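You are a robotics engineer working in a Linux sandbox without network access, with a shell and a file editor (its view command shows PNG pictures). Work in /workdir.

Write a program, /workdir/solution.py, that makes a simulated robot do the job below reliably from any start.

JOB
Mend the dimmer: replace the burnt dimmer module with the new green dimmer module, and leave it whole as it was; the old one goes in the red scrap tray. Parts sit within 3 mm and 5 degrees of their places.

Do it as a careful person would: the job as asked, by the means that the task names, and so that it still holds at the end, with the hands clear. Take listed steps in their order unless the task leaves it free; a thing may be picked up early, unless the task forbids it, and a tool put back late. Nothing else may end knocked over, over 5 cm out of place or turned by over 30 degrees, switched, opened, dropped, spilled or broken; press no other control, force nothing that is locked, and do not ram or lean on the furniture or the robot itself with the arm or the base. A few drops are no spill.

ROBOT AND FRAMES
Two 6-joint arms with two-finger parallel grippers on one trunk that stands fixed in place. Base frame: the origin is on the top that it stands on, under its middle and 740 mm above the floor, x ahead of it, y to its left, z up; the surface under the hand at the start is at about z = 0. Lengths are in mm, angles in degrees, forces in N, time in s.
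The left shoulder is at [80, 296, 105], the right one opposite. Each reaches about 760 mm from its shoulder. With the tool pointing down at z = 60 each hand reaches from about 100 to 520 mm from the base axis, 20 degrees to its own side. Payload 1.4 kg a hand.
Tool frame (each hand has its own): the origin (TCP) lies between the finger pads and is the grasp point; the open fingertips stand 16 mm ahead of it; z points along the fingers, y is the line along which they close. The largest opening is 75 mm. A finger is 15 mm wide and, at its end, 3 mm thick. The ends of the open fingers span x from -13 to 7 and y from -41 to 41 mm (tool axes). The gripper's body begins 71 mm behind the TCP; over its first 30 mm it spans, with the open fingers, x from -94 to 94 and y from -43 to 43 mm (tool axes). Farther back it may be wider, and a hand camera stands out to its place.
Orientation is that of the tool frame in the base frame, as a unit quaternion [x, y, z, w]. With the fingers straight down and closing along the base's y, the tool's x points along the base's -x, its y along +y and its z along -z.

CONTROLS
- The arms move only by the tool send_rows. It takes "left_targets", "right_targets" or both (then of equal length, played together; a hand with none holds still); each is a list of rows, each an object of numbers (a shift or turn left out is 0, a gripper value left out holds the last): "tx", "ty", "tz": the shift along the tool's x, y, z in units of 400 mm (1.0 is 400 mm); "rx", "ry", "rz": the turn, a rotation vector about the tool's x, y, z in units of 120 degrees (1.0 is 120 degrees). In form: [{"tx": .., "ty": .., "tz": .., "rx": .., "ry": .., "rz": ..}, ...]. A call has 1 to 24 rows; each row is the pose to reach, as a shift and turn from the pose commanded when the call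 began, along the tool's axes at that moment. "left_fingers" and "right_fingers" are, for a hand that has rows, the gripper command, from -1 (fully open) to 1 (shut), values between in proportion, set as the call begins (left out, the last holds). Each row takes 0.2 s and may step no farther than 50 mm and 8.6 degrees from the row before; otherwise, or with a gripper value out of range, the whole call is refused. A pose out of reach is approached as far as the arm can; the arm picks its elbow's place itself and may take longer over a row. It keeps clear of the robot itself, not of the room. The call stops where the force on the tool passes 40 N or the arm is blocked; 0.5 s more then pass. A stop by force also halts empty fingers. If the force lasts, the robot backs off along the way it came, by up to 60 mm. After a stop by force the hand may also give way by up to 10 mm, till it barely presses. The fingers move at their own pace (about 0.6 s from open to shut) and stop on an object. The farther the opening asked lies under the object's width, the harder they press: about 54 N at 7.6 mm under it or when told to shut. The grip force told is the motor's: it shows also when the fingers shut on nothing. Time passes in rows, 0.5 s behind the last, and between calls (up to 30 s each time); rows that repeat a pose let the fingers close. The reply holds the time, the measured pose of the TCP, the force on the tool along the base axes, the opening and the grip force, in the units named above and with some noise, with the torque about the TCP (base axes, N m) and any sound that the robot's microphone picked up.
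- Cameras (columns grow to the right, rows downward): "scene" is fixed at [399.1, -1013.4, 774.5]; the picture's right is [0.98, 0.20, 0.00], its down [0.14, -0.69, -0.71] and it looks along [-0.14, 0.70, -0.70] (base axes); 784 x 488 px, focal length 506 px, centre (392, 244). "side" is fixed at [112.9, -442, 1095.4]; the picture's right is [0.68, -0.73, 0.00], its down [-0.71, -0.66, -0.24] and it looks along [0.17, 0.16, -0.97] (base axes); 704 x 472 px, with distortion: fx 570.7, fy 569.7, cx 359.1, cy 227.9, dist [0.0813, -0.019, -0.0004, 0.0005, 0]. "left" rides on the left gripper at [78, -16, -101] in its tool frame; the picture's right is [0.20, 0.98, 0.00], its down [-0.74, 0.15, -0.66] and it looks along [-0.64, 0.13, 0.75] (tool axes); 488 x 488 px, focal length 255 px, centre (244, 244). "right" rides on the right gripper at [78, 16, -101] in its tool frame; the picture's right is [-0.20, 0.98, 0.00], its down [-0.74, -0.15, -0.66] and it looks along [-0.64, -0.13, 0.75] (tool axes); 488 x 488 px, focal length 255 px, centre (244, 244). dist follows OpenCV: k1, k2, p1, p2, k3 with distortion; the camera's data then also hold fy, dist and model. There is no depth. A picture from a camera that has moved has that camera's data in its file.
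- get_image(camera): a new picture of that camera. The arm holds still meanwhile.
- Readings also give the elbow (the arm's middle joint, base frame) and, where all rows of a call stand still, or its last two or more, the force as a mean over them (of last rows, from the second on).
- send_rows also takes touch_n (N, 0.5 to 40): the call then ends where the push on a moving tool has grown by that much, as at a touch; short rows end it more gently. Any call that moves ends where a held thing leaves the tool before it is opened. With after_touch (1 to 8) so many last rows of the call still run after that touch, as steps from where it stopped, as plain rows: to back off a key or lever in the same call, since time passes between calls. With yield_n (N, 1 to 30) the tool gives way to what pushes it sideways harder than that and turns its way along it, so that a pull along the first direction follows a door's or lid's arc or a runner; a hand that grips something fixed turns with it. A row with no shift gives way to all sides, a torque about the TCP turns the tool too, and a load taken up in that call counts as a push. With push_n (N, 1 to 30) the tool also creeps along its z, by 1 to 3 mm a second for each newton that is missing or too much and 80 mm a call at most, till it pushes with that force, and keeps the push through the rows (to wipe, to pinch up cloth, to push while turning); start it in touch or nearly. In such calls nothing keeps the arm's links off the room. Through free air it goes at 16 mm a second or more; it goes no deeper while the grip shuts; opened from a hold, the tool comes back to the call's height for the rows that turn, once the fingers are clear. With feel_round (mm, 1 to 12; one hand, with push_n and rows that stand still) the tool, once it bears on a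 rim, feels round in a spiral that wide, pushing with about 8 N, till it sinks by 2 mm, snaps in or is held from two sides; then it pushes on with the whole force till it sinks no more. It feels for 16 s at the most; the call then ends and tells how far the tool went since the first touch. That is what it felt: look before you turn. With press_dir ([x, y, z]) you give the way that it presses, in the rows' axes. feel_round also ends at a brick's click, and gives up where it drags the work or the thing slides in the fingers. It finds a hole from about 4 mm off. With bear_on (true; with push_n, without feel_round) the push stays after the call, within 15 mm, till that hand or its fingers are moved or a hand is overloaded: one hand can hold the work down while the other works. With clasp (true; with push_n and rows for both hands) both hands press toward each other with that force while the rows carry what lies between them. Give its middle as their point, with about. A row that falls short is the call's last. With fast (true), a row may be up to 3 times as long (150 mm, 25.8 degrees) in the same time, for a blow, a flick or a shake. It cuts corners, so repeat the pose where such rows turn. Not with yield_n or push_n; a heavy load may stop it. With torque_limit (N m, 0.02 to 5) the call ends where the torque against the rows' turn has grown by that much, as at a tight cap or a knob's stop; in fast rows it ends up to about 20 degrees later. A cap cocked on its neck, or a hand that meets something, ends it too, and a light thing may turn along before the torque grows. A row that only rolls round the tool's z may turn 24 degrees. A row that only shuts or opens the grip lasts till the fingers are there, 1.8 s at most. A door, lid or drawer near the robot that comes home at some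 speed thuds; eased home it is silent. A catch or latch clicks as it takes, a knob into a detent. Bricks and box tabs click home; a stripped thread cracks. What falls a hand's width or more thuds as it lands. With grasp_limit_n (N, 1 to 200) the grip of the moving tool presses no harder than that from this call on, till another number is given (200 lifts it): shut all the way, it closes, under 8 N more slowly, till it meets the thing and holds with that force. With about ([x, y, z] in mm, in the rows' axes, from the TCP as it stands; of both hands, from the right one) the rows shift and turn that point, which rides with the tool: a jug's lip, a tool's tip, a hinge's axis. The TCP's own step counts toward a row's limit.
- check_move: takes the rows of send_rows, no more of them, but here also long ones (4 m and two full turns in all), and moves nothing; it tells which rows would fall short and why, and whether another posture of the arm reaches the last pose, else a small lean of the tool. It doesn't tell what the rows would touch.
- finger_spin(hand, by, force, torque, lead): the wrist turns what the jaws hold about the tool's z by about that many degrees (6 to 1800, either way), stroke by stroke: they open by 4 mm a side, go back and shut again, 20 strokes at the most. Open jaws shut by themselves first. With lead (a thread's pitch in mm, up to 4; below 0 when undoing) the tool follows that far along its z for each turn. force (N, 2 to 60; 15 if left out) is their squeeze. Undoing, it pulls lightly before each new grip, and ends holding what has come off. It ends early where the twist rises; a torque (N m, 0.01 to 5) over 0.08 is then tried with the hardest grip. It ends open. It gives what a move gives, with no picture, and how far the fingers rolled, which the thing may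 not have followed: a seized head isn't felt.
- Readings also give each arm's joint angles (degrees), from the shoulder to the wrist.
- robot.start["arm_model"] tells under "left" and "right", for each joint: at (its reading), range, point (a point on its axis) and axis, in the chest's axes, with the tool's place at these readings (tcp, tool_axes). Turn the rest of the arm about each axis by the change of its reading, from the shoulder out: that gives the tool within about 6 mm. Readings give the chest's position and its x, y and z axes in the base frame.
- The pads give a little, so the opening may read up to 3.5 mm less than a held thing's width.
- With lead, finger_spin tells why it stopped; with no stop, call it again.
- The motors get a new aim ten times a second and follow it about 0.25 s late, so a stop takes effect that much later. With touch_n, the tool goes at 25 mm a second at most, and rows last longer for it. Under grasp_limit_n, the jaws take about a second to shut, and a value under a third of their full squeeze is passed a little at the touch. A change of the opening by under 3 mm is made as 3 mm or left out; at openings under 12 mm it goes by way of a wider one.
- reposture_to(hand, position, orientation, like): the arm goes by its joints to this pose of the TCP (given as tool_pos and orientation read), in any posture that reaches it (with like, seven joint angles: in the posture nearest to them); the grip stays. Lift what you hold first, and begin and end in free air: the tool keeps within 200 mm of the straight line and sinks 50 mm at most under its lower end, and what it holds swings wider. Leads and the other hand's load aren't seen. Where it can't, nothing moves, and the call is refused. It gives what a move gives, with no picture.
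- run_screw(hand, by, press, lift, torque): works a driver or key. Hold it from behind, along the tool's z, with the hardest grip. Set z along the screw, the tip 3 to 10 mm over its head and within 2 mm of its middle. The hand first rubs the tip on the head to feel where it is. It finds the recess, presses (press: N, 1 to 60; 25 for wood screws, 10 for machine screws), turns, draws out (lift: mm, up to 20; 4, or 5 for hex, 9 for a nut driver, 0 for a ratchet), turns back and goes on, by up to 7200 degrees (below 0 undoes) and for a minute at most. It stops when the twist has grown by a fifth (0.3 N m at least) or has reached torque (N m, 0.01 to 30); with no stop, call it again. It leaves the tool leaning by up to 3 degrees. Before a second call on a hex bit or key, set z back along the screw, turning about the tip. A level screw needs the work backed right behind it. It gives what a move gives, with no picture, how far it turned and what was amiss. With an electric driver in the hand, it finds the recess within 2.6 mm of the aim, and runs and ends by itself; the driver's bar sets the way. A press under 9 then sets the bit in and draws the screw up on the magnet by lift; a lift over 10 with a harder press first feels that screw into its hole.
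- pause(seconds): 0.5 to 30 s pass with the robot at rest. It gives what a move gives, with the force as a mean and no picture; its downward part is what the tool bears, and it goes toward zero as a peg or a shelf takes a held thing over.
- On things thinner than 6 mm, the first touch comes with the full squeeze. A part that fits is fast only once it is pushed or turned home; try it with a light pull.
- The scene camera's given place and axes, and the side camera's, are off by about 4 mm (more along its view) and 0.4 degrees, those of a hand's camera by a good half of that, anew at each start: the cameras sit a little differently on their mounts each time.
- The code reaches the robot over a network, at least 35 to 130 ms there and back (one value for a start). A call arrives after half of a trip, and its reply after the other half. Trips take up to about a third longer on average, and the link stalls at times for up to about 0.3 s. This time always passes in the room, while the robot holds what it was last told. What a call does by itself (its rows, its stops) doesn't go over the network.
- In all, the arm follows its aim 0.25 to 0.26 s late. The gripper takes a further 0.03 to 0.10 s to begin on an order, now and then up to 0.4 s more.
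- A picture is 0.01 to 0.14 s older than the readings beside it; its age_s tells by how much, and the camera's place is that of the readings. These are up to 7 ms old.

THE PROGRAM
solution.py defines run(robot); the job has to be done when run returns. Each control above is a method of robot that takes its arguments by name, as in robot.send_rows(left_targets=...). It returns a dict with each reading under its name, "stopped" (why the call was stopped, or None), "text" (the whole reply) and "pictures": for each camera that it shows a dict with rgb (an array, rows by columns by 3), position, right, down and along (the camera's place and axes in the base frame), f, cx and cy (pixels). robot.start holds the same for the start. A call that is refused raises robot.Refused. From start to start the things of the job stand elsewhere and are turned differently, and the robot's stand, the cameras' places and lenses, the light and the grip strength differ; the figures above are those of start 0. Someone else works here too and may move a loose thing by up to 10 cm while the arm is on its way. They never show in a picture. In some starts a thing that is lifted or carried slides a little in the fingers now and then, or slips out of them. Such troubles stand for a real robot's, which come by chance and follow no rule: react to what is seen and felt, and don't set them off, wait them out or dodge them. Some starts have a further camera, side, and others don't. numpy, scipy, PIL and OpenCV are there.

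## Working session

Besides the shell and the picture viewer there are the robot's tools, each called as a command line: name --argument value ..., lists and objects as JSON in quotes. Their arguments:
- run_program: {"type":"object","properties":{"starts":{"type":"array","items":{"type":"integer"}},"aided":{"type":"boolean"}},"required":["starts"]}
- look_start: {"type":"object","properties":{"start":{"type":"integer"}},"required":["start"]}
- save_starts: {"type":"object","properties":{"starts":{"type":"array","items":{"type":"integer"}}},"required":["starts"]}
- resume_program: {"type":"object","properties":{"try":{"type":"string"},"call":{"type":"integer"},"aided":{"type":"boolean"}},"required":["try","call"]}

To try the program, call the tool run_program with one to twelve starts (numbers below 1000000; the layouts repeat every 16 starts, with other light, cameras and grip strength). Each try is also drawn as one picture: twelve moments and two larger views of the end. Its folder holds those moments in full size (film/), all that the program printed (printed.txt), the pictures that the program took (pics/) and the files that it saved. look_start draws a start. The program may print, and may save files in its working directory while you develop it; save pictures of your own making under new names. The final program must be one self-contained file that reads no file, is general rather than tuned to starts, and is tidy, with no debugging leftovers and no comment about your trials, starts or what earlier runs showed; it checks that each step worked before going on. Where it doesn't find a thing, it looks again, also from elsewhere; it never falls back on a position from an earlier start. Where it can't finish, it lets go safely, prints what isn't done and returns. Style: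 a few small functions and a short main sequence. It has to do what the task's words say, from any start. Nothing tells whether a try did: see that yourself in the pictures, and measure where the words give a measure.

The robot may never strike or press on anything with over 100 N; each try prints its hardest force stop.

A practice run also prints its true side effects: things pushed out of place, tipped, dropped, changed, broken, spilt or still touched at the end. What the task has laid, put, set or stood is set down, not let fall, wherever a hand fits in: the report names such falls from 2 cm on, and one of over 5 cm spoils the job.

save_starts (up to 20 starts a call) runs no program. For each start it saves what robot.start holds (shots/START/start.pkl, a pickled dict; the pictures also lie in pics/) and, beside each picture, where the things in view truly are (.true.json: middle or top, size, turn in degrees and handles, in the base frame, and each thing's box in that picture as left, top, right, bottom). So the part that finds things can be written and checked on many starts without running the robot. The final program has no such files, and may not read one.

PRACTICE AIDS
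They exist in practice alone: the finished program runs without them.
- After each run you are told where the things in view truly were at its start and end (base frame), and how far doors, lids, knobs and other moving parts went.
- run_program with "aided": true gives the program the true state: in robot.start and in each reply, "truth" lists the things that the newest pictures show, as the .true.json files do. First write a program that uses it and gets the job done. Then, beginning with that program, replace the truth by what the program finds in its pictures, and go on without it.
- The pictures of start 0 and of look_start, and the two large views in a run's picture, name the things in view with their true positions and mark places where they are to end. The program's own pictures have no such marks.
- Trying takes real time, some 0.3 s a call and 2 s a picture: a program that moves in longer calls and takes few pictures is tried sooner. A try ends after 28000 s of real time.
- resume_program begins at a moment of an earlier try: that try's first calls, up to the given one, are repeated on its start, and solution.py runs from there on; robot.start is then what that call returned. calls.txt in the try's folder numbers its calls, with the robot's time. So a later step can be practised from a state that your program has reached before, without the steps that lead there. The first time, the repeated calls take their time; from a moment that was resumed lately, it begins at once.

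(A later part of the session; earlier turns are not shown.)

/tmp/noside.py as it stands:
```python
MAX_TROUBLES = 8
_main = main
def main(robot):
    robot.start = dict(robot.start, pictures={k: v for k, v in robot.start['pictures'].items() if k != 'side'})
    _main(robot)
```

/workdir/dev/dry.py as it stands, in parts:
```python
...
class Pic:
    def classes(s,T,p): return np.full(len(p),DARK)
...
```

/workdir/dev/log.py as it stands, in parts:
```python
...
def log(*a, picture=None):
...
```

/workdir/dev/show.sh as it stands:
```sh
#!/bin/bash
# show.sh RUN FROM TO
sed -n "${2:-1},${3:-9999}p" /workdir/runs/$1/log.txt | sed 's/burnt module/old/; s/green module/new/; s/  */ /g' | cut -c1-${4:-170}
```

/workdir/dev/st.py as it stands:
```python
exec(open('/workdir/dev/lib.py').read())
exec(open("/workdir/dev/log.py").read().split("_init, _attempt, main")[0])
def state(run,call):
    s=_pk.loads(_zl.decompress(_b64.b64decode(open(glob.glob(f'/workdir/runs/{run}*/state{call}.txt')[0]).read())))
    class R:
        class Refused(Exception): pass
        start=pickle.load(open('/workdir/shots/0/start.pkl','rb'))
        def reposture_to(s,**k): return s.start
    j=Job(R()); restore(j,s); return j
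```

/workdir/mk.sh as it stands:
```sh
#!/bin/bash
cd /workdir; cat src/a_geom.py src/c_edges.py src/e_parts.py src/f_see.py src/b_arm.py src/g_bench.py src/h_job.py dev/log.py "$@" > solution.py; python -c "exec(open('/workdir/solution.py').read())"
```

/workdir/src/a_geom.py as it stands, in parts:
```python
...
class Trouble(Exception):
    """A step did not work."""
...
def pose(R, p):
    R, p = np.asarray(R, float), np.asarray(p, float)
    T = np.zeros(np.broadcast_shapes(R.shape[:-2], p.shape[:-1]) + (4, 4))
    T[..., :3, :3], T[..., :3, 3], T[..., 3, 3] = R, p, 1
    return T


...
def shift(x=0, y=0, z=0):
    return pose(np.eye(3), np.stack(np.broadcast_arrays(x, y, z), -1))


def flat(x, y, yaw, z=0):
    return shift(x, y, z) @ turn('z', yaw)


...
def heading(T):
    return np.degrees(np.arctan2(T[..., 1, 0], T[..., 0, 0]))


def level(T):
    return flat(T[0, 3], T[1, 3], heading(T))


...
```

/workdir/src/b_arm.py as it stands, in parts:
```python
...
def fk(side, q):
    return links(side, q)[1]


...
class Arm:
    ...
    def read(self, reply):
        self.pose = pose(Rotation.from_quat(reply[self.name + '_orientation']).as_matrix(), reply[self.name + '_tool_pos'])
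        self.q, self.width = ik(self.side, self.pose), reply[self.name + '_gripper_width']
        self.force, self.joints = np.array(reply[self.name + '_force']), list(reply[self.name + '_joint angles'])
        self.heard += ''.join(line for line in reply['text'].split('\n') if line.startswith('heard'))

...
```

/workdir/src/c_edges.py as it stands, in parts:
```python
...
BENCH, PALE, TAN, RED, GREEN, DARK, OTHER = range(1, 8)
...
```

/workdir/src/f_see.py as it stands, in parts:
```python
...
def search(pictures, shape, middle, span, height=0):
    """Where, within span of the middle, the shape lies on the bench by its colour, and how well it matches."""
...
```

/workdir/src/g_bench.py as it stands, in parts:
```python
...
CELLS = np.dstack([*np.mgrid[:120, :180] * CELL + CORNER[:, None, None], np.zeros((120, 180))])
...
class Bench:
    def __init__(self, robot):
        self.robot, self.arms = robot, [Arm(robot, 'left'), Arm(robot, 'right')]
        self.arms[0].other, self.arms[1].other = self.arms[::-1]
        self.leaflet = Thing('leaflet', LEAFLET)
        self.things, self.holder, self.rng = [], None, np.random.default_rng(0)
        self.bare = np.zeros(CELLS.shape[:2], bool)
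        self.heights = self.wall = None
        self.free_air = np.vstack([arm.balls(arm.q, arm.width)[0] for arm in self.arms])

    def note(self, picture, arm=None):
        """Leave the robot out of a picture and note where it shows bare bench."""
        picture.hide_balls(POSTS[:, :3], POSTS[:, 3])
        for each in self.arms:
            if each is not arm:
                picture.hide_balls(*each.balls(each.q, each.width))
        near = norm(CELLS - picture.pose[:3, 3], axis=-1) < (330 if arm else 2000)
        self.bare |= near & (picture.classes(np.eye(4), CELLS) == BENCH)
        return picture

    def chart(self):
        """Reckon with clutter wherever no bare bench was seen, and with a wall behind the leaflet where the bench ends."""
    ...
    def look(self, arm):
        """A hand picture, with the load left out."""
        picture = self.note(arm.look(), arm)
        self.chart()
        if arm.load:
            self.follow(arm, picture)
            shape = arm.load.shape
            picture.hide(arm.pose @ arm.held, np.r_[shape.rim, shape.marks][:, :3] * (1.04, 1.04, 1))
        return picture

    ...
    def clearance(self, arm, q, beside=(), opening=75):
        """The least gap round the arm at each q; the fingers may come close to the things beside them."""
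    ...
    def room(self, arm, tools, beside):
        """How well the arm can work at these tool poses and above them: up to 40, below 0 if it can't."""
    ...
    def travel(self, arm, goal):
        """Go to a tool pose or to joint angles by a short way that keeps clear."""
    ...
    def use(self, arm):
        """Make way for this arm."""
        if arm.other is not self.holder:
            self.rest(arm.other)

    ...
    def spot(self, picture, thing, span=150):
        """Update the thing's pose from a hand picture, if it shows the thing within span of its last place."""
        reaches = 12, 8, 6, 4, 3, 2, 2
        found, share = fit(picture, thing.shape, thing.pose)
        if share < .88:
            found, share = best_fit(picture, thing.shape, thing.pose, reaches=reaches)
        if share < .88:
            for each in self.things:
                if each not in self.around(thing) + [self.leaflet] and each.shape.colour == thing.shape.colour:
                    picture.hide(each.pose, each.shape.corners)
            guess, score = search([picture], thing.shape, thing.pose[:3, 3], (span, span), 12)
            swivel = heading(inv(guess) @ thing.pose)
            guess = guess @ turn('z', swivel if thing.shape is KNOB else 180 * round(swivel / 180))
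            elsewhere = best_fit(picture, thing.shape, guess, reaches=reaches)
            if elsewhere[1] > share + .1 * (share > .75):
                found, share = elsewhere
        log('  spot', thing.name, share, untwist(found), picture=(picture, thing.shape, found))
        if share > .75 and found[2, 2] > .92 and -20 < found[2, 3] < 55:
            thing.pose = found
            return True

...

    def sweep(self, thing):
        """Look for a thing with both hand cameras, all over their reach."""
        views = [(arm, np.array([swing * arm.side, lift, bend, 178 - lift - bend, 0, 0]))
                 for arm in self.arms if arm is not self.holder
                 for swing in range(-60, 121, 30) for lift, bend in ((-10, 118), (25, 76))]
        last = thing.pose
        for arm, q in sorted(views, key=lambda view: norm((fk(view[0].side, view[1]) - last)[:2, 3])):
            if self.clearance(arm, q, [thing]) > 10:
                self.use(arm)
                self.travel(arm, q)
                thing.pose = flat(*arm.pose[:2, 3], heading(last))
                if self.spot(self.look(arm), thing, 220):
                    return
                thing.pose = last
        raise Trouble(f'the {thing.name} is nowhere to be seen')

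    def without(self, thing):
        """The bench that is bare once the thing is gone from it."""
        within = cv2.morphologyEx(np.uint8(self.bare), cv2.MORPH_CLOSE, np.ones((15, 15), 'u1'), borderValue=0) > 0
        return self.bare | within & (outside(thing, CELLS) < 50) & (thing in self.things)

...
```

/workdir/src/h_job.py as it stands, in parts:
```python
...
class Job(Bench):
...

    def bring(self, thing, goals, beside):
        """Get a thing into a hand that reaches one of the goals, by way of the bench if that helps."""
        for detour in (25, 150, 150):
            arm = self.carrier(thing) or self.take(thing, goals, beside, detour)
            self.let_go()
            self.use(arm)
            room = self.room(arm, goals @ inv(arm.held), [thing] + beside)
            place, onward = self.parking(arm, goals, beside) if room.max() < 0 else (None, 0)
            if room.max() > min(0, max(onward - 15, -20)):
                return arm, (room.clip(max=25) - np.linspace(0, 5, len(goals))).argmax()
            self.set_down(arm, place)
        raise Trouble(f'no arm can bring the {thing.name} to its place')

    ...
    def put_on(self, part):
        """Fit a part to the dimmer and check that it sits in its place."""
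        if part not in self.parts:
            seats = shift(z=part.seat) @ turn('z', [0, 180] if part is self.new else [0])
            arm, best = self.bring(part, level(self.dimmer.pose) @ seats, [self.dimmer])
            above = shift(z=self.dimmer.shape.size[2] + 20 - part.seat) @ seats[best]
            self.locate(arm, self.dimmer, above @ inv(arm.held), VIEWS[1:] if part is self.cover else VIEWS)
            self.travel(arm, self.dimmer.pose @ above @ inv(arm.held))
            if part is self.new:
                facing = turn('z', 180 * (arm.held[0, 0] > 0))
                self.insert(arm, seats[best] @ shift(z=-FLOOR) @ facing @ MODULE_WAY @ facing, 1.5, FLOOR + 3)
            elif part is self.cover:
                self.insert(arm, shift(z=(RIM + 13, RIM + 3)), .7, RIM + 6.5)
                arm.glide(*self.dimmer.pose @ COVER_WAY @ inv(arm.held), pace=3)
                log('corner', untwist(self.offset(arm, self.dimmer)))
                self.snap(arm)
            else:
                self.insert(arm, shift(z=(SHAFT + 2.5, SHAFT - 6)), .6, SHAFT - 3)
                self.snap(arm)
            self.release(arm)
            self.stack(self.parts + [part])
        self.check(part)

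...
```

```bash
cd /workdir; cat > dev/sub.py <<'E'
def sub(p,*pairs):
    p='/workdir/src/'+p if '/' not in p else p
    s=open(p).read()
    for a,b in pairs:
        assert s.count(a)==1,(a,s.count(a)); s=s.replace(a,b)
    open(p,'w').write(s)
def part(p,a,b):
    s=open('/workdir/src/'+p).read(); return s[s.index(a):s.index(b)]
E
python - <<'E'
exec(open('/workdir/dev/sub.py').read())
sub('g_bench.py',
("            if elsewhere[1] > share + .1 * (share > .75):","            if score > .12 and elsewhere[1] > share + .1 * (share > .75):"),
(part('g_bench.py',"    def sweep(self","    def without("),
'''    def overlooks(self, near):
        """Arms and postures from which a hand camera overlooks the bench, the nearest to this pose first."""
        views = [(arm, np.array([swing * arm.side, lift, bend, 178 - lift - bend, 0, 0]))
                 for arm in self.arms if arm is not self.holder
                 for swing in range(-60, 121, 30) for lift, bend in ((-10, 118), (25, 76))]
        return sorted(views, key=lambda view: norm((fk(view[0].side, view[1]) - near)[:2, 3]))

    def explore(self):
        """Look at what no picture has shown of the bench in front of the trunk."""
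        for arm, q in self.overlooks(shift(280))[:6]:
            under = norm(CELLS - level(fk(arm.side, q))[:3, 3], axis=-1) < 120
            if np.mean(self.heights[under] > 0) > .3 and self.clearance(arm, q) > 10:
                log('explore', arm.name, q, np.mean(self.heights[under] > 0))
                self.use(arm)
                self.travel(arm, q)
                self.look(arm)

    def sweep(self, thing):
        """Look for a thing with both hand cameras, all over their reach."""
        last = thing.pose
        for arm, q in self.overlooks(last):
            if self.clearance(arm, q, [thing]) > 10:
                self.use(arm)
                self.travel(arm, q)
                thing.pose = flat(*arm.pose[:2, 3], heading(last))
                if self.spot(self.look(arm), thing, 220):
                    return
                thing.pose = last
        raise Trouble(f'the {thing.name} is nowhere to be seen')

'''),
("        self.chart()\n        for thing in doubtful:","        self.chart()\n        self.explore()\n        for thing in doubtful:"))
sub('h_job.py',
("    def bring(self, thing, goals, beside):","    def bring(self, thing, goals, beside, need=0):"),
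("if room.max() < 0 else (None, 0)\n            if room.max() > min(0, max(onward - 15, -20)):","if room.max() < need else (None, 0)\n            if room.max() >= min(need, max(onward - 15, -20)):"),
("seats, [self.dimmer])\n            above","seats, [self.dimmer], 20 * (part is self.new))\n            above"))
E
cat src/a_geom.py; ./mk.sh; cat > dev/expl.py <<'E'
exec(open('/workdir/dev/st.py').read())
for d in sorted(glob.glob('/workdir/runs/049*')+glob.glob('/workdir/runs/05*')):
    c=re.search(r'STEP take the knob off  call (\d+)',open(d+'/log.txt').read())[1]; j=state(d.split('/')[-1],c)
    print(d[14:17]+d[23:],[f"{np.mean(j.heights[norm(CELLS - level(fk(a.side, q))[:3, 3], axis=-1) < 120] > 0):.2f}" + '*'*bool(j.clearance(a,q)>10) for a,q in j.overlooks(shift(280))[:6]])
E
python dev/expl.py | tr -d "',[]"
```

```text
"""Mend the dimmer: knob and cover off, burnt module to the tray, new module in, cover and knob on."""
import re
from contextlib import suppress
from itertools import product

import cv2
import numpy as np
from numpy.linalg import inv, norm
from scipy.spatial.transform import Rotation


class Trouble(Exception):
    """A step did not work."""


class Lost(Trouble):
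    def __init__(self, thing):
        super().__init__(f'the {thing.name} is not where it was expected')
        self.thing = thing


# ---------------------------------------------------------------- poses (4 x 4, mm and degrees)

def pose(R, p):
    R, p = np.asarray(R, float), np.asarray(p, float)
    T = np.zeros(np.broadcast_shapes(R.shape[:-2], p.shape[:-1]) + (4, 4))
    T[..., :3, :3], T[..., :3, 3], T[..., 3, 3] = R, p, 1
    return T


def turn(axis, angle):
    angle, (i, j) = np.radians(angle), {'x': (1, 2), 'y': (2, 0), 'z': (0, 1)}[axis]
    T = np.tile(np.eye(4), np.shape(angle) + (1, 1))
    T[..., i, i], T[..., i, j], T[..., j, i], T[..., j, j] = np.cos(angle), -np.sin(angle), np.sin(angle), np.cos(angle)
    return T


def shift(x=0, y=0, z=0):
    return pose(np.eye(3), np.stack(np.broadcast_arrays(x, y, z), -1))


def flat(x, y, yaw, z=0):
    return shift(x, y, z) @ turn('z', yaw)


def apply(T, points):
    return points @ np.swapaxes(T[..., :3, :3], -1, -2) + T[..., None, :3, 3]


def twist(v):
    return pose(Rotation.from_rotvec(v[3:], degrees=True).as_matrix(), v[:3])


def untwist(T):
    return np.r_[T[:3, 3], Rotation.from_matrix(T[:3, :3]).as_rotvec(degrees=True)]


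def heading(T):
    return np.degrees(np.arctan2(T[..., 1, 0], T[..., 0, 0]))


def level(T):
    return flat(T[0, 3], T[1, 3], heading(T))


DOWN, HALF = turn('y', 180), turn('z', 180)
049107 0.00* 0.00* 0.00 0.00* 0.19* 0.10*
04916 0.00* 0.00* 0.09 0.00* 0.08* 0.12*
04917 0.00* 0.00* 0.00 0.00 0.10* 0.10*
04920 0.00* 0.00* 0.00* 0.00 0.09* 0.07*
04927 0.00* 0.00* 0.00 0.00* 0.08* 0.09*
04936 0.00* 0.00* 0.00* 0.00 0.07* 0.07
04943 0.00* 0.00* 0.00 0.00* 0.14* 0.07*
04959 0.00* 0.00* 0.00 0.00* 0.18* 0.09*
050200 0.00* 0.00* 0.09 0.00* 0.33* 0.12*
050201 0.00* 0.00* 0.00 0.00 0.08* 0.13*
050202 0.00* 0.00* 0.00* 0.00* 0.10* 0.08*
050204 0.00* 0.00* 0.00* 0.00* 0.07* 0.10*
050205 0.01* 0.01* 0.01* 0.83* 0.05* 0.21*
050206 0.00* 0.00* 0.00* 0.00* 0.10* 0.18*
050207 0.00* 0.00* 0.10 0.00* 0.09* 0.08*
050208 0.00* 0.00* 0.11 0.00* 0.08* 0.17*
050209 0.00* 0.00* 0.00 0.00 0.08* 0.08*
050210 0.00* 0.00* 0.00* 0.00 0.10* 0.05*
050211 0.00* 0.00* 0.00 0.00* 0.13* 0.08*
050213 0.00* 0.00* 0.00* 0.00* 0.07* 0.10*
051304 0.13* 0.11* 0.14 0.67* 0.22* 0.45*
051305 0.00* 0.00* 0.00 0.07 0.36* 0.50*
051306 0.00* 0.00* 0.00* 0.13 0.15* 0.06*
051307 0.08* 0.09* 0.29 0.00* 0.47* 0.17*
051308 0.11* 0.10* 0.00* 0.06 0.06* 0.46
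051309 0.02* 0.02* 0.15* 0.00* 0.74* 0.27*
051310 0.00* 0.00* 0.00* 0.00* 0.44* 0.25*
051311 0.11* 0.12* 0.35* 0.00* 0.58* 0.14*
051314 0.14* 0.14* 0.43* 0.35 0.40* 0.26*
051315 0.49* 0.49* 0.08 0.05* 0.37* 0.30*
051317 0.26* 0.26 0.38* 0.92* 0.13* 0.41
051319 0.00* 0.00* 0.09* 0.00* 0.42* 0.07*
```

```bash
cd /workdir; python - <<'E'
exec(open('/workdir/dev/sub.py').read())
sub('g_bench.py',
("        self.bare = np.zeros(CELLS.shape[:2], bool)","        self.bare, self.shown = np.zeros((2, *CELLS.shape[:2]), bool)"),
("        self.bare |= near & (picture.classes(np.eye(4), CELLS) == BENCH)\n","        classes = picture.classes(np.eye(4), CELLS) * near\n        self.bare, self.shown = self.bare | (classes == BENCH), self.shown | (classes > 0)\n"),
("if np.mean(self.heights[under] > 0) > .3 and","if self.shown[under].mean() < .8 and"),
("log('explore', arm.name, q, np.mean(self.heights[under] > 0))","log('explore', arm.name, q, self.shown[under].mean())"))
E
./mk.sh /tmp/noside.py; sed -n 1,3p dev/dry.py >/dev/null; python dev/dry.py 0 11 | tail -4
```

```text
    choose cover [(-46, 'left'), (4, 'left'), (-80, 'left'), (-163, 'left'), (-126, 'right')]
    choose knob [(23, 'left'), (-30, 'left'), (43, 'left'), (16, 'left'), (-108, 'left'), (-97, 'right')]
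    choose dimmer [(23, 'left'), (16, 'left'), (-77, 'left'), (60, 'right'), (13, 'right'), (8, 'right'), (-62, 'right')]
   rows 1988 sim s 397.6 cpu 9.5 least arm/post/leaflet [  9.04  20.04 -14.49] high 191
```

run_program --starts '[304,315,314,320,331,333]' --aided true

```text
start 304: the program ran to its end; ended at 451 s after 208 calls; force stops 0; side effects: none; picture: runs/052_start304/film.png
truly, at the start (base frame, mm): dimmer base middle [454.0, -552.0, 6.0], turned -72.0 degrees; green dimmer module middle [275.0, -348.0, 20.0], turned -43.0 degrees; dimmer cover middle [454.0, -552.0, 21.0], turned -72.0 degrees; dimmer knob middle [454.0, -552.0, 43.0], turned -72.0 degrees; red scrap tray top [175.0, -8.0, 4.0], turned -15.0 degrees; masking tape middle [359.0, 274.0, 13.0], turned 39.0 degrees; bench bin middle [246.0, 416.0, 30.0], turned -47.0 degrees; scrap tray middle [175.0, -8.0, 15.0], turned -15.0 degrees; leaflet middle [530.0, -25.0, 133.0], turned -60.0 degrees; bench bin middle [69.0, 593.0, 30.0], turned -43.0 degrees
truly, at the end (base frame, mm): dimmer base middle [276.0, -120.0, 6.0], turned -116.0 degrees; green dimmer module middle [275.0, -348.0, 20.0], turned -43.0 degrees; dimmer cover middle [421.0, -390.0, 13.0], turned -118.0 degrees; dimmer knob middle [361.0, -180.0, 9.0], turned -117.0 degrees; burnt dimmer module middle [163.0, -80.0, 34.0], turned -111.0 degrees; red scrap tray top [175.0, -7.0, 4.0], turned -15.0 degrees; scrap tray middle [175.0, -7.0, 15.0], turned -15.0 degrees; leaflet middle [530.0, -25.0, 133.0], turned -60.0 degrees; masking tape middle [359.0, 274.0, 13.0], turned 39.0 degrees; bench bin middle [246.0, 416.0, 30.0], turned -47.0 degrees
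stopped early
L37 take the knob off | trouble: the dimmer is not where it was expected
L151 put the burnt module in the tray | trouble: the dimmer has moved
L159 put the burnt module in the tray | trouble: the dimmer has moved
L167 put the burnt module in the tray | trouble: the dimmer has moved
L187 put the burnt module in the tray | trouble: the scrap tray has moved
L194 put the burnt module in the tray | trouble: the scrap tray has moved
L209 put the burnt module in the tray | trouble: the scrap tray has moved
L223 put the burnt module in the tray | trouble: the burnt module is not where it was expected
calls 208 clock 450.9

start 315: the program ran to its end; ended at 537 s after 271 calls; force stops 0; side effects: none; picture: runs/052_start315/film.png
truly, at the start (base frame, mm): dimmer base middle [372.0, -249.0, 6.0], turned -109.0 degrees; green dimmer module middle [484.0, -344.0, 20.0], turned 158.0 degrees; dimmer cover middle [372.0, -249.0, 21.0], turned -109.0 degrees; dimmer knob middle [372.0, -249.0, 43.0], turned -109.0 degrees; red scrap tray top [278.0, -85.0, 4.0], turned 33.0 degrees; masking tape middle [288.0, 416.0, 13.0], turned 39.0 degrees; scrap tray middle [278.0, -85.0, 15.0], turned 33.0 degrees; bench bin middle [175.0, 557.0, 30.0], turned -47.0 degrees; leaflet middle [506.0, 69.0, 133.0], turned -43.0 degrees
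truly, at the end (base frame, mm): dimmer base middle [375.0, -242.0, 6.0], turned -109.0 degrees; green dimmer module middle [374.0, -242.0, 24.0], turned -110.0 degrees; dimmer cover middle [375.0, -242.0, 21.0], turned -109.0 degrees; dimmer knob middle [375.0, -242.0, 43.0], turned -122.0 degrees; burnt dimmer module middle [277.0, -80.0, 24.0], turned -178.0 degrees; red scrap tray top [278.0, -85.0, 4.0], turned 33.0 degrees; masking tape middle [288.0, 416.0, 13.0], turned 39.0 degrees; bench bin middle [175.0, 557.0, 30.0], turned -47.0 degrees; leaflet middle [506.0, 69.0, 133.0], turned -43.0 degrees
L153 fit the cover | trouble: the cover has moved
L221 fit the knob | trouble: the left arm was stopped: stopped in row 7 (left hand): the held thing left the tool; the commanded pose is now the measu
L228 fit the knob | trouble: the knob has moved
calls 271 clock 537.0

start 314: the program ran to its end; ended at 741 s after 391 calls; force stops 0; side effects: none; picture: runs/052_start314/film.png
truly, at the start (base frame, mm): dimmer base middle [400.0, -76.0, 6.0], turned -96.0 degrees; green dimmer module middle [235.0, -141.0, 20.0], turned -156.0 degrees; dimmer cover middle [400.0, -76.0, 21.0], turned -96.0 degrees; dimmer knob middle [400.0, -76.0, 43.0], turned -96.0 degrees; red scrap tray top [265.0, 319.0, 4.0], turned -66.0 degrees; scrap tray middle [265.0, 319.0, 15.0], turned -66.0 degrees; leaflet middle [579.0, -84.0, 133.0], turned -91.0 degrees; masking tape middle [698.0, 290.0, 13.0], turned -6.0 degrees; bench bin middle [718.0, 470.0, 30.0], turned -92.0 degrees; bench bin middle [718.0, -530.0, 30.0], turned -88.0 degrees
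truly, at the end (base frame, mm): dimmer base middle [395.0, -80.0, 6.0], turned -93.0 degrees; green dimmer module middle [395.0, -80.0, 24.0], turned 87.0 degrees; dimmer cover middle [395.0, -80.0, 21.0], turned -92.0 degrees; dimmer knob middle [395.0, -80.0, 43.0], turned -93.0 degrees; burnt dimmer module middle [261.0, 322.0, 24.0], turned -65.0 degrees; red scrap tray top [265.0, 319.0, 4.0], turned -66.0 degrees; scrap tray middle [265.0, 319.0, 15.0], turned -66.0 degrees
L37 take the knob off | trouble: the dimmer is not where it was expected
L240 fit the cover | trouble: the cover did not snap home
L395 put the dimmer back | trouble: no arm can bring the dimmer to its place
calls 391 clock 740.8

start 320: the program ran to its end; ended at 593 s after 286 calls; force stops 0; side effects: none; picture: runs/052_start320/film.png
truly, at the start (base frame, mm): dimmer base middle [454.0, -552.0, 6.0], turned -72.0 degrees; green dimmer module middle [275.0, -348.0, 20.0], turned -43.0 degrees; dimmer cover middle [454.0, -552.0, 21.0], turned -72.0 degrees; dimmer knob middle [454.0, -552.0, 43.0], turned -72.0 degrees; red scrap tray top [175.0, -8.0, 4.0], turned -15.0 degrees; masking tape middle [359.0, 274.0, 13.0], turned 39.0 degrees; bench bin middle [246.0, 416.0, 30.0], turned -47.0 degrees; scrap tray middle [175.0, -8.0, 15.0], turned -15.0 degrees; leaflet middle [530.0, -25.0, 133.0], turned -60.0 degrees; bench bin middle [69.0, 593.0, 30.0], turned -43.0 degrees
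truly, at the end (base frame, mm): dimmer base middle [298.0, 32.0, 6.0], turned -89.0 degrees; green dimmer module middle [298.0, 33.0, 24.0], turned 91.0 degrees; dimmer cover middle [289.0, 287.0, 30.0], turned 11.0 degrees; dimmer knob middle [211.0, 196.0, 9.0], turned -88.0 degrees; burnt dimmer module middle [179.0, -12.0, 24.0], turned -15.0 degrees; red scrap tray top [175.0, -8.0, 4.0], turned -15.0 degrees; bench bin middle [246.0, 416.0, 30.0], turned -47.0 degrees; masking tape middle [359.0, 274.0, 13.0], turned 39.0 degrees; bench bin middle [69.0, 593.0, 30.0], turned -43.0 degrees; scrap tray middle [175.0, -8.0, 15.0], turned -15.0 degrees
stopped early
L55 take the knob off | trouble: the dimmer is not where it was expected
L96 take the knob off | trouble: the dimmer has moved
L118 take the knob off | trouble: the dimmer has moved
L212 put the burnt module in the tray | trouble: the scrap tray has moved
L275 fit the cover | trouble: the cover is not where it was expected
L306 fit the cover | trouble: the cover is not where it was expected
L318 fit the cover | trouble: the left arm was stopped: stopped in row 13 (left hand): the arm was blocked (forearm on something outside); the commande
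L325 fit the cover | trouble: the left arm was stopped: stopped in row 5 (left hand): the arm was blocked; the commanded pose is now the measured one
calls 286 clock 593.3

start 331: the program ran to its end; ended at 565 s after 284 calls; force stops 0; side effects: none; picture: runs/052_start331/film.png
truly, at the start (base frame, mm): dimmer base middle [372.0, -249.0, 6.0], turned -109.0 degrees; green dimmer module middle [484.0, -344.0, 20.0], turned 158.0 degrees; dimmer cover middle [372.0, -249.0, 21.0], turned -109.0 degrees; dimmer knob middle [372.0, -249.0, 43.0], turned -109.0 degrees; red scrap tray top [278.0, -85.0, 4.0], turned 33.0 degrees; masking tape middle [288.0, 416.0, 13.0], turned 39.0 degrees; scrap tray middle [278.0, -85.0, 15.0], turned 33.0 degrees; bench bin middle [175.0, 557.0, 30.0], turned -47.0 degrees; leaflet middle [506.0, 69.0, 133.0], turned -43.0 degrees
truly, at the end (base frame, mm): dimmer base middle [378.0, -249.0, 6.0], turned -108.0 degrees; dimmer cover middle [378.0, -249.0, 21.0], turned -109.0 degrees; dimmer knob middle [378.0, -249.0, 43.0], turned -108.0 degrees; burnt dimmer module middle [280.0, -84.0, 24.0], turned -148.0 degrees; red scrap tray top [278.0, -85.0, 4.0], turned 33.0 degrees; masking tape middle [288.0, 416.0, 13.0], turned 39.0 degrees; bench bin middle [175.0, 557.0, 30.0], turned -47.0 degrees; leaflet middle [506.0, 69.0, 133.0], turned -43.0 degrees
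L91 take the cover off | trouble: the left arm fell short
calls 284 clock 565.3

start 333: the program ran to its end; ended at 508 s after 262 calls; force stops 1, the hardest at 40 N; side effects: none; picture: runs/052_start333/film.png
truly, at the start (base frame, mm): dimmer base middle [365.0, 284.0, 6.0], turned 24.0 degrees; green dimmer module middle [435.0, 413.0, 20.0], turned -78.0 degrees; dimmer cover middle [365.0, 284.0, 21.0], turned 24.0 degrees; dimmer knob middle [365.0, 284.0, 43.0], turned 24.0 degrees; red scrap tray top [134.0, 113.0, 4.0], turned 71.0 degrees; scrap tray middle [134.0, 113.0, 15.0], turned 71.0 degrees; leaflet middle [66.0, 574.0, 133.0], turned 42.0 degrees
truly, at the end (base frame, mm): dimmer base middle [363.0, 281.0, 6.0], turned 24.0 degrees; green dimmer module middle [363.0, 280.0, 24.0], turned 24.0 degrees; dimmer cover middle [363.0, 281.0, 21.0], turned 24.0 degrees; dimmer knob middle [363.0, 281.0, 43.0], turned 24.0 degrees; burnt dimmer module middle [138.0, 119.0, 24.0], turned -49.0 degrees; red scrap tray top [134.0, 113.0, 4.0], turned 71.0 degrees; leaflet middle [66.0, 574.0, 133.0], turned 42.0 degrees
calls 262 clock 507.9
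```

```bash
cd /workdir; ls runs | tail -7; dev/show.sh 052_start304 140 230 170 | grep -vE "travel|lower" | awk '/true:/{if(p)print;p=0;next}{print;p=($1=="spot")}' | cut -c1-150
```

```text
051_start319
052_start304
052_start314
052_start315
052_start320
052_start331
052_start333
 held cover 0.8 [16. -0.41 16.08] [ 1.36 0.41 -0.14 0.07 -0.18 -0.32] 
park cover 32.4 3.18 [ 420. -390. 0. -0. -0. -120.] 
STEP put the old in the tray call 141 t 284.2
choose old [(53, 'left'), (46, 'left'), (24, 'left'), (28, 'right'), (27, 'right'), (29, 'right'), (16, 'right')] 
 spot dimmer 0.99 [ 266.56 -160.49 19.21 0.21 -10. -117.94] [p29]
 true: base [ 274 -120 6] y-117 t0 | new [ 275 -348 20] y-43 t0 | cover [ 421 -390 13] y-118 t0 | knob [ 361 -180 9] y-117 t0 | old [ 274 -120 24] y-1
trouble: the dimmer has moved
 at call 150
choose old [(11, 'left'), (51, 'left'), (38, 'left'), (60, 'right'), (53, 'right'), (48, 'right'), (35, 'right')] 
 spot dimmer 1.0 [ 269.83 -115.59 0.66 -0.33 2.96 -119.52] [p30]
 true: base [ 274 -120 6] y-117 t0 | new [ 275 -348 20] y-43 t0 | cover [ 421 -390 13] y-118 t0 | knob [ 361 -180 9] y-117 t0 | old [ 274 -120 24] y-1
trouble: the dimmer has moved
 at call 158
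choose old [(60, 'left'), (52, 'left'), (34, 'left'), (34, 'right'), (39, 'right'), (29, 'right'), (21, 'right')] 
 spot dimmer 0.99 [ 267.14 -161.16 19.09 -0.06 -9.82 -117.94] [p31]
 true: base [ 274 -120 6] y-117 t0 | new [ 275 -348 20] y-43 t0 | cover [ 421 -390 13] y-118 t0 | knob [ 361 -180 9] y-117 t0 | old [ 274 -120 24] y-1
trouble: the dimmer has moved
 at call 165
choose old [(6, 'left'), (77, 'left'), (42, 'left'), (76, 'right'), (71, 'right'), (49, 'right'), (56, 'right')] 
 spot dimmer 0.99 [ 269.91 -159.17 17.66 0.5 -10.75 -117.17] [p32]
 true: base [ 274 -120 6] y-117 t0 | new [ 275 -348 20] y-43 t0 | cover [ 421 -390 13] y-118 t0 | knob [ 361 -180 9] y-117 t0 | old [ 274 -120 24] y-1
 offset 0.97 [ 1.82 1.6 48.11 0.16 145.33 -0.13] [0.4 0. 0.7] [p33]
 miss [-3. -1.61 -7.52 -0.13 -0.33 -0.09] 
 offset 0.98 [ -0.31 -0.19 55.56 0.08 144.81 0.47] [-0.2 -0.2 0.7] [p34]
 miss [-0.51 0.2 -0.18 0.32 0.19 -0.16] 
take old left 37.1 [-0.29 -0.8 1.3 0.3 0.01 -0.54] 
 held old 0.92 [18.16 -0.18 21.17] [-1.76 -0.19 -0.67 -0.88 -1.19 -0.87] 
 held old 0.37 [17.5 -0.36 22.44] [ 1.25 -0.16 -0.69 -0.9 0.08 -0.09] [p35]
 spot scrap tray 0.98 [ 184.65 -56.47 8.87 6.03 -3.98 -107.6 ] [p36]
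 true: base [ 276 -120 6] y-116 t0 | new [ 275 -348 20] y-43 t0 | cover [ 421 -390 13] y-118 t0 | knob [ 361 -180 9] y-117 t0 | old [217 51 84] y-133 
trouble: the scrap tray has moved
 at call 181
 held old 0.75 [18.99 -0.3 19.77] [-1.47 -0.16 0.7 -0.26 0.74 -0.32] 
 spot scrap tray 0.94 [ 142.16 -60.63 0.34 2.4 -2.86 -109.56] [p37]
 true: base [ 276 -120 6] y-116 t0 | new [ 275 -348 20] y-43 t0 | cover [ 421 -390 13] y-118 t0 | knob [ 361 -180 9] y-117 t0 | old [206 18 75] y-106 
trouble: the scrap tray has moved
 at call 183
 held old 0.59 [18.16 -0. 21.44] [ 0.15 0.18 -0.22 0.16 0.14 0.15] [p38]
 spot scrap tray 0.9 [ 180.86 -62.87 8.94 9.18 -2.9 -105.98] [p39]
 true: base [ 276 -120 6] y-116 t0 | new [ 275 -348 20] y-43 t0 | cover [ 421 -390 13] y-118 t0 | knob [ 361 -180 9] y-117 t0 | old [188 -1 81] y-137 
choose scrap tray [(19, 'left'), (-21, 'left'), (5, 'left'), (-21, 'left'), (64, 'right'), (43, 'right'), (-4, 'right'), (-122, 'right')] 
 spot scrap tray 0.88 [170.27 -6.11 4.08 1.59 2.47 -18.63] [p40]
 true: base [ 276 -120 6] y-116 t0 | new [ 275 -348 20] y-43 t0 | cover [ 421 -390 13] y-118 t0 | knob [ 361 -180 9] y-117 t0 | old [163 -80 34] y-111
trouble: the scrap tray has moved
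 at call 196
choose old [(116, 'left'), (78, 'left'), (40, 'left'), (67, 'left'), (-6, 'left'), (56, 'right'), (16, 'right'), (-25, 'right')] 
 spot old 0.43 [ 130.58 -130.95 -14.86 0.3 1.29 151.08] [p41]
 true: base [ 276 -120 6] y-116 t0 | new [ 275 -348 20] y-43 t0 | cover [ 421 -390 13] y-118 t0 | knob [ 361 -180 9] y-117 t0 | old [163 -80 34] y-111
 spot old 0.61 [ 139.18 -148.85 -35.21 1.1 0.58 159.86] [p42]
 true: base [ 276 -120 6] y-116 t0 | new [ 275 -348 20] y-43 t0 | cover [ 421 -390 13] y-118 t0 | knob [ 361 -180 9] y-117 t0 | old [163 -80 34] y-111
 spot old 0.43 [ 130.66 -122.19 -11.87 2.48 -0.31 156.59] [p43]
 true: base [ 276 -120 6] y-116 t0 | new [ 275 -348 20] y-43 t0 | cover [ 421 -390 13] y-118 t0 | knob [ 361 -180 9] y-117 t0 | old [163 -80 34] y-111
trouble: the old is not where it was expected
 at call 208
```

```bash
cd /workdir; dev/show.sh 052_start320 55 215 170 | grep -E "STEP|park|choose|take|trouble|station|spot|!!|check|true|lower" | awk '/true:/{if(p)print;p=0;next}{print;p=($1=="spot")}' | cut -c1-125
```

```text
trouble: the dimmer is not where it was expected
 spot dimmer 0.3 [ 70.37 -567.84 -29.51 0.16 -0.28 131.19] [p14]
 true: base [ 454 -552 6] y-72 t0 | new [ 275 -348 20] y-43 t0 | cover [ 454 -552 21] y-72 t0 | knob [ 454 -552 43] y-72 t0
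 spot dimmer 0.42 [ 183.68 -658.8 1.09 1.54 -1.53 130.74] [p15]
 true: base [ 454 -552 6] y-72 t0 | new [ 275 -348 20] y-43 t0 | cover [ 454 -552 21] y-72 t0 | knob [ 454 -552 43] y-72 t0
 spot dimmer 0.56 [ 475.2 -541.72 3.42 -0.77 -1.91 150.68] [p16]
 true: base [ 454 -552 6] y-72 t0 | new [ 275 -348 20] y-43 t0 | cover [ 454 -552 21] y-72 t0 | knob [ 454 -552 43] y-72 t0
 spot dimmer 0.92 [ 450.87 -552.67 1.85 0.87 -1.66 105.21] [p17]
 true: base [ 454 -552 6] y-72 t0 | new [ 275 -348 20] y-43 t0 | cover [ 454 -552 21] y-72 t0 | knob [ 454 -552 43] y-72 t0
choose dimmer [(53, 'right'), (48, 'right'), (35, 'right')] 
 spot dimmer 0.99 [ 458.15 -554.34 1.66 -1.21 -2.13 105.32] [p18]
 true: base [ 454 -552 6] y-72 t0 | new [ 275 -348 20] y-43 t0 | cover [ 454 -552 21] y-72 t0 | knob [ 454 -552 43] y-72 t0
station right 3000 14.61 7.24 [240. 150. 120.] False [ 0.6 -0.22 -0.77] 
station left 1849 17.06 12.96 [ 390. -150. 150.] False [-0.6 -0.22 -0.77] 
choose dimmer [(53, 'right'), (48, 'right'), (35, 'right')] 
 spot dimmer 0.99 [ 459.74 -551.52 1.48 -1.19 -2.35 105.63] [p19]
 true: base [ 454 -552 6] y-72 t0 | new [ 275 -348 20] y-43 t0 | cover [ 454 -552 21] y-72 t0 | knob [ 454 -552 43] y-72 t0
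take dimmer right 58.1 [ 2.03 0.22 1.57 -0.22 0.19 -0.07] 
 lower [-0.06 -1.72 5.07] [ 0.3 -0.3 -0.7] 
 lower [ 0.24 -1.22 3.57] [0.8 1.1 4.4] 
 spot dimmer 0.33 [ 535.68 -190.71 17.52 0.08 0.35 124.83] [p21]
 true: base [ 391 -154 6] y-27 t0 | new [ 275 -348 20] y-43 t0 | cover [ 391 -154 21] y-27 t0 | knob [ 391 -154 43] y-27 t0
 spot dimmer 0.95 [ 371.42 -193.89 38.3 -6.88 7.89 151.74] [p22]
 true: base [ 391 -154 6] y-27 t0 | new [ 275 -348 20] y-43 t0 | cover [ 391 -154 21] y-27 t0 | knob [ 391 -154 43] y-27 t0
trouble: the dimmer has moved
station right 3000 14.84 15.36 [270. 90. 120.] False [ 0.6 -0.22 -0.77] 
station left 3000 12.93 20.88 [ 371.42 -193.89 152.28] True [-0.5 -0.18 -0.85] 
 spot dimmer 0.9 [ 373.03 -189.9 30.01 -7.09 8.75 151.65] [p23]
 true: base [ 391 -154 6] y-27 t0 | new [ 275 -348 20] y-43 t0 | cover [ 391 -154 21] y-27 t0 | knob [ 391 -154 43] y-27 t0
 spot dimmer 0.94 [ 357.74 -189.09 13.2 -3.84 9.11 150.65] [p26]
 true: base [ 391 -154 6] y-27 t0 | new [ 275 -348 20] y-43 t0 | cover [ 391 -154 21] y-27 t0 | knob [ 391 -154 43] y-27 t0
choose knob [(77, 'right'), (26, 'right'), (-6, 'right'), (-108, 'right')] 
 spot dimmer 0.85 [ 386.87 -153.01 0.68 3.08 -1.7 150.09] [p27]
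 true: base [ 391 -154 6] y-27 t0 | new [ 275 -348 20] y-43 t0 | cover [ 391 -154 21] y-27 t0 | knob [ 391 -154 43] y-27 t0
trouble: the dimmer has moved
station right 3000 10.58 18.1 [300. 0. 90.] False [ 0.6 0.22 -0.77] 
station left 3000 17.46 17.2 [ 386.87 -153.01 150.14] True [-0.6 -0.22 -0.77] 
choose dimmer [(64, 'left'), (58, 'left'), (40, 'right'), (29, 'right'), (29, 'right'), (13, 'right')] 
 spot dimmer 0.91 [ 387.39 -185.02 29.86 -9.82 6.37 152.13] [p28]
 true: base [ 391 -154 6] y-27 t0 | new [ 275 -348 20] y-43 t0 | cover [ 391 -154 21] y-27 t0 | knob [ 391 -154 43] y-27 t0
take dimmer left 58.3 [ 1.39 2.43 2.72 -0.18 -0.14 -0.36] 
 lower [-1.83 2.15 20.29] [-1.4 3.8 11.1] 
 spot dimmer 0.97 [300.42 27.51 10.36 3.88 0.81 88.39] [p30]
 true: base [300 25 6] y-89 t0 | new [ 275 -348 20] y-43 t0 | cover [300 25 21] y-89 t0 | knob [300 25 43] y-89 t0
 spot dimmer 1.0 [302.1 20.85 0.01 2.75 1.75 88.24] [p32]
 true: base [300 25 6] y-89 t0 | new [ 275 -348 20] y-43 t0 | cover [300 25 21] y-89 t0 | knob [300 25 43] y-89 t0
choose knob [(73, 'left'), (46, 'left'), (34, 'left'), (-27, 'left')] 
 spot dimmer 0.67 [312.51 0.93 -11.2 -3.81 0.39 89.26] [p33]
 true: base [300 25 6] y-89 t0 | new [ 275 -348 20] y-43 t0 | cover [300 25 21] y-89 t0 | knob [300 25 43] y-89 t0
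 spot dimmer 0.96 [305.54 2.04 9.72 -8.07 -1.78 89.19] [p34]
 true: base [300 25 6] y-89 t0 | new [ 275 -348 20] y-43 t0 | cover [300 25 21] y-89 t0 | knob [300 25 43] y-89 t0
take knob left 31.0 [-0.43 1.56 1.48 -0.36 -0.03 0.28] 
 !! 156 send_rows ['heard: pop'] None
park knob 44.58 9.43 [210. 180. 0. 0. 0. 90.] 
 lower [0.65 2.17 2.66] [-0.5 0.8 1.2] 
 lower [0.85 1.77 1.46] [ 0.3 -0.5 7.4] 
STEP take the cover off call 165 t 340.4
choose cover [(-39, 'left'), (12, 'left'), (-39, 'left')] 
 spot dimmer 1.0 [303.87 -5.14 16.98 -9.42 -0.32 88.5 ] [p37]
 true: base [301 25 6] y-90 t0 | new [ 275 -348 20] y-43 t0 | cover [301 25 21] y-90 t0 | knob [211 196 9] y-88 t0 | old [301
take cover left 58.3 [ 1.24 -1.78 0.75 0.27 0.16 -0.44] 
 !! 177 send_rows ['heard: pop'] None
park cover 9.12 11.0 [270. 270. 0. 0. 0. 180.] 
 lower [31.61 -1.35 40.92] [-9.5 -0.3 25.8] 
STEP put the old in the tray call 187 t 388.3
choose old [(55, 'left'), (47, 'left'), (41, 'left'), (26, 'left'), (41, 'right'), (36, 'right'), (33, 'right'), (21, 'right'
 spot dimmer 0.99 [299.58 -9.32 6.65 -8.9 0.24 87.76] [p40]
 true: base [302 25 6] y-90 t0 | new [ 275 -348 20] y-43 t0 | cover [302 273 34] y1 t25 | knob [211 196 9] y-88 t0 | old [302
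take old left 37.2 [ 0.26 0.92 0.6 -0.15 0.2 0.16] 
 spot scrap tray 0.74 [ 156.9 -48.7 -42.14 4.01 -5.27 -106.94] [p42]
 true: base [304 25 6] y-90 t0 | new [ 275 -348 20] y-43 t0 | cover [302 273 34] y1 t25 | knob [211 196 9] y-88 t0 | old [183
 spot scrap tray 1.0 [167.14 -46.07 3.07 -7.54 1.84 162.75] [p43]
 true: base [304 25 6] y-90 t0 | new [ 275 -348 20] y-43 t0 | cover [302 273 34] y1 t25 | knob [211 196 9] y-88 t0 | old [173
trouble: the scrap tray has moved
```

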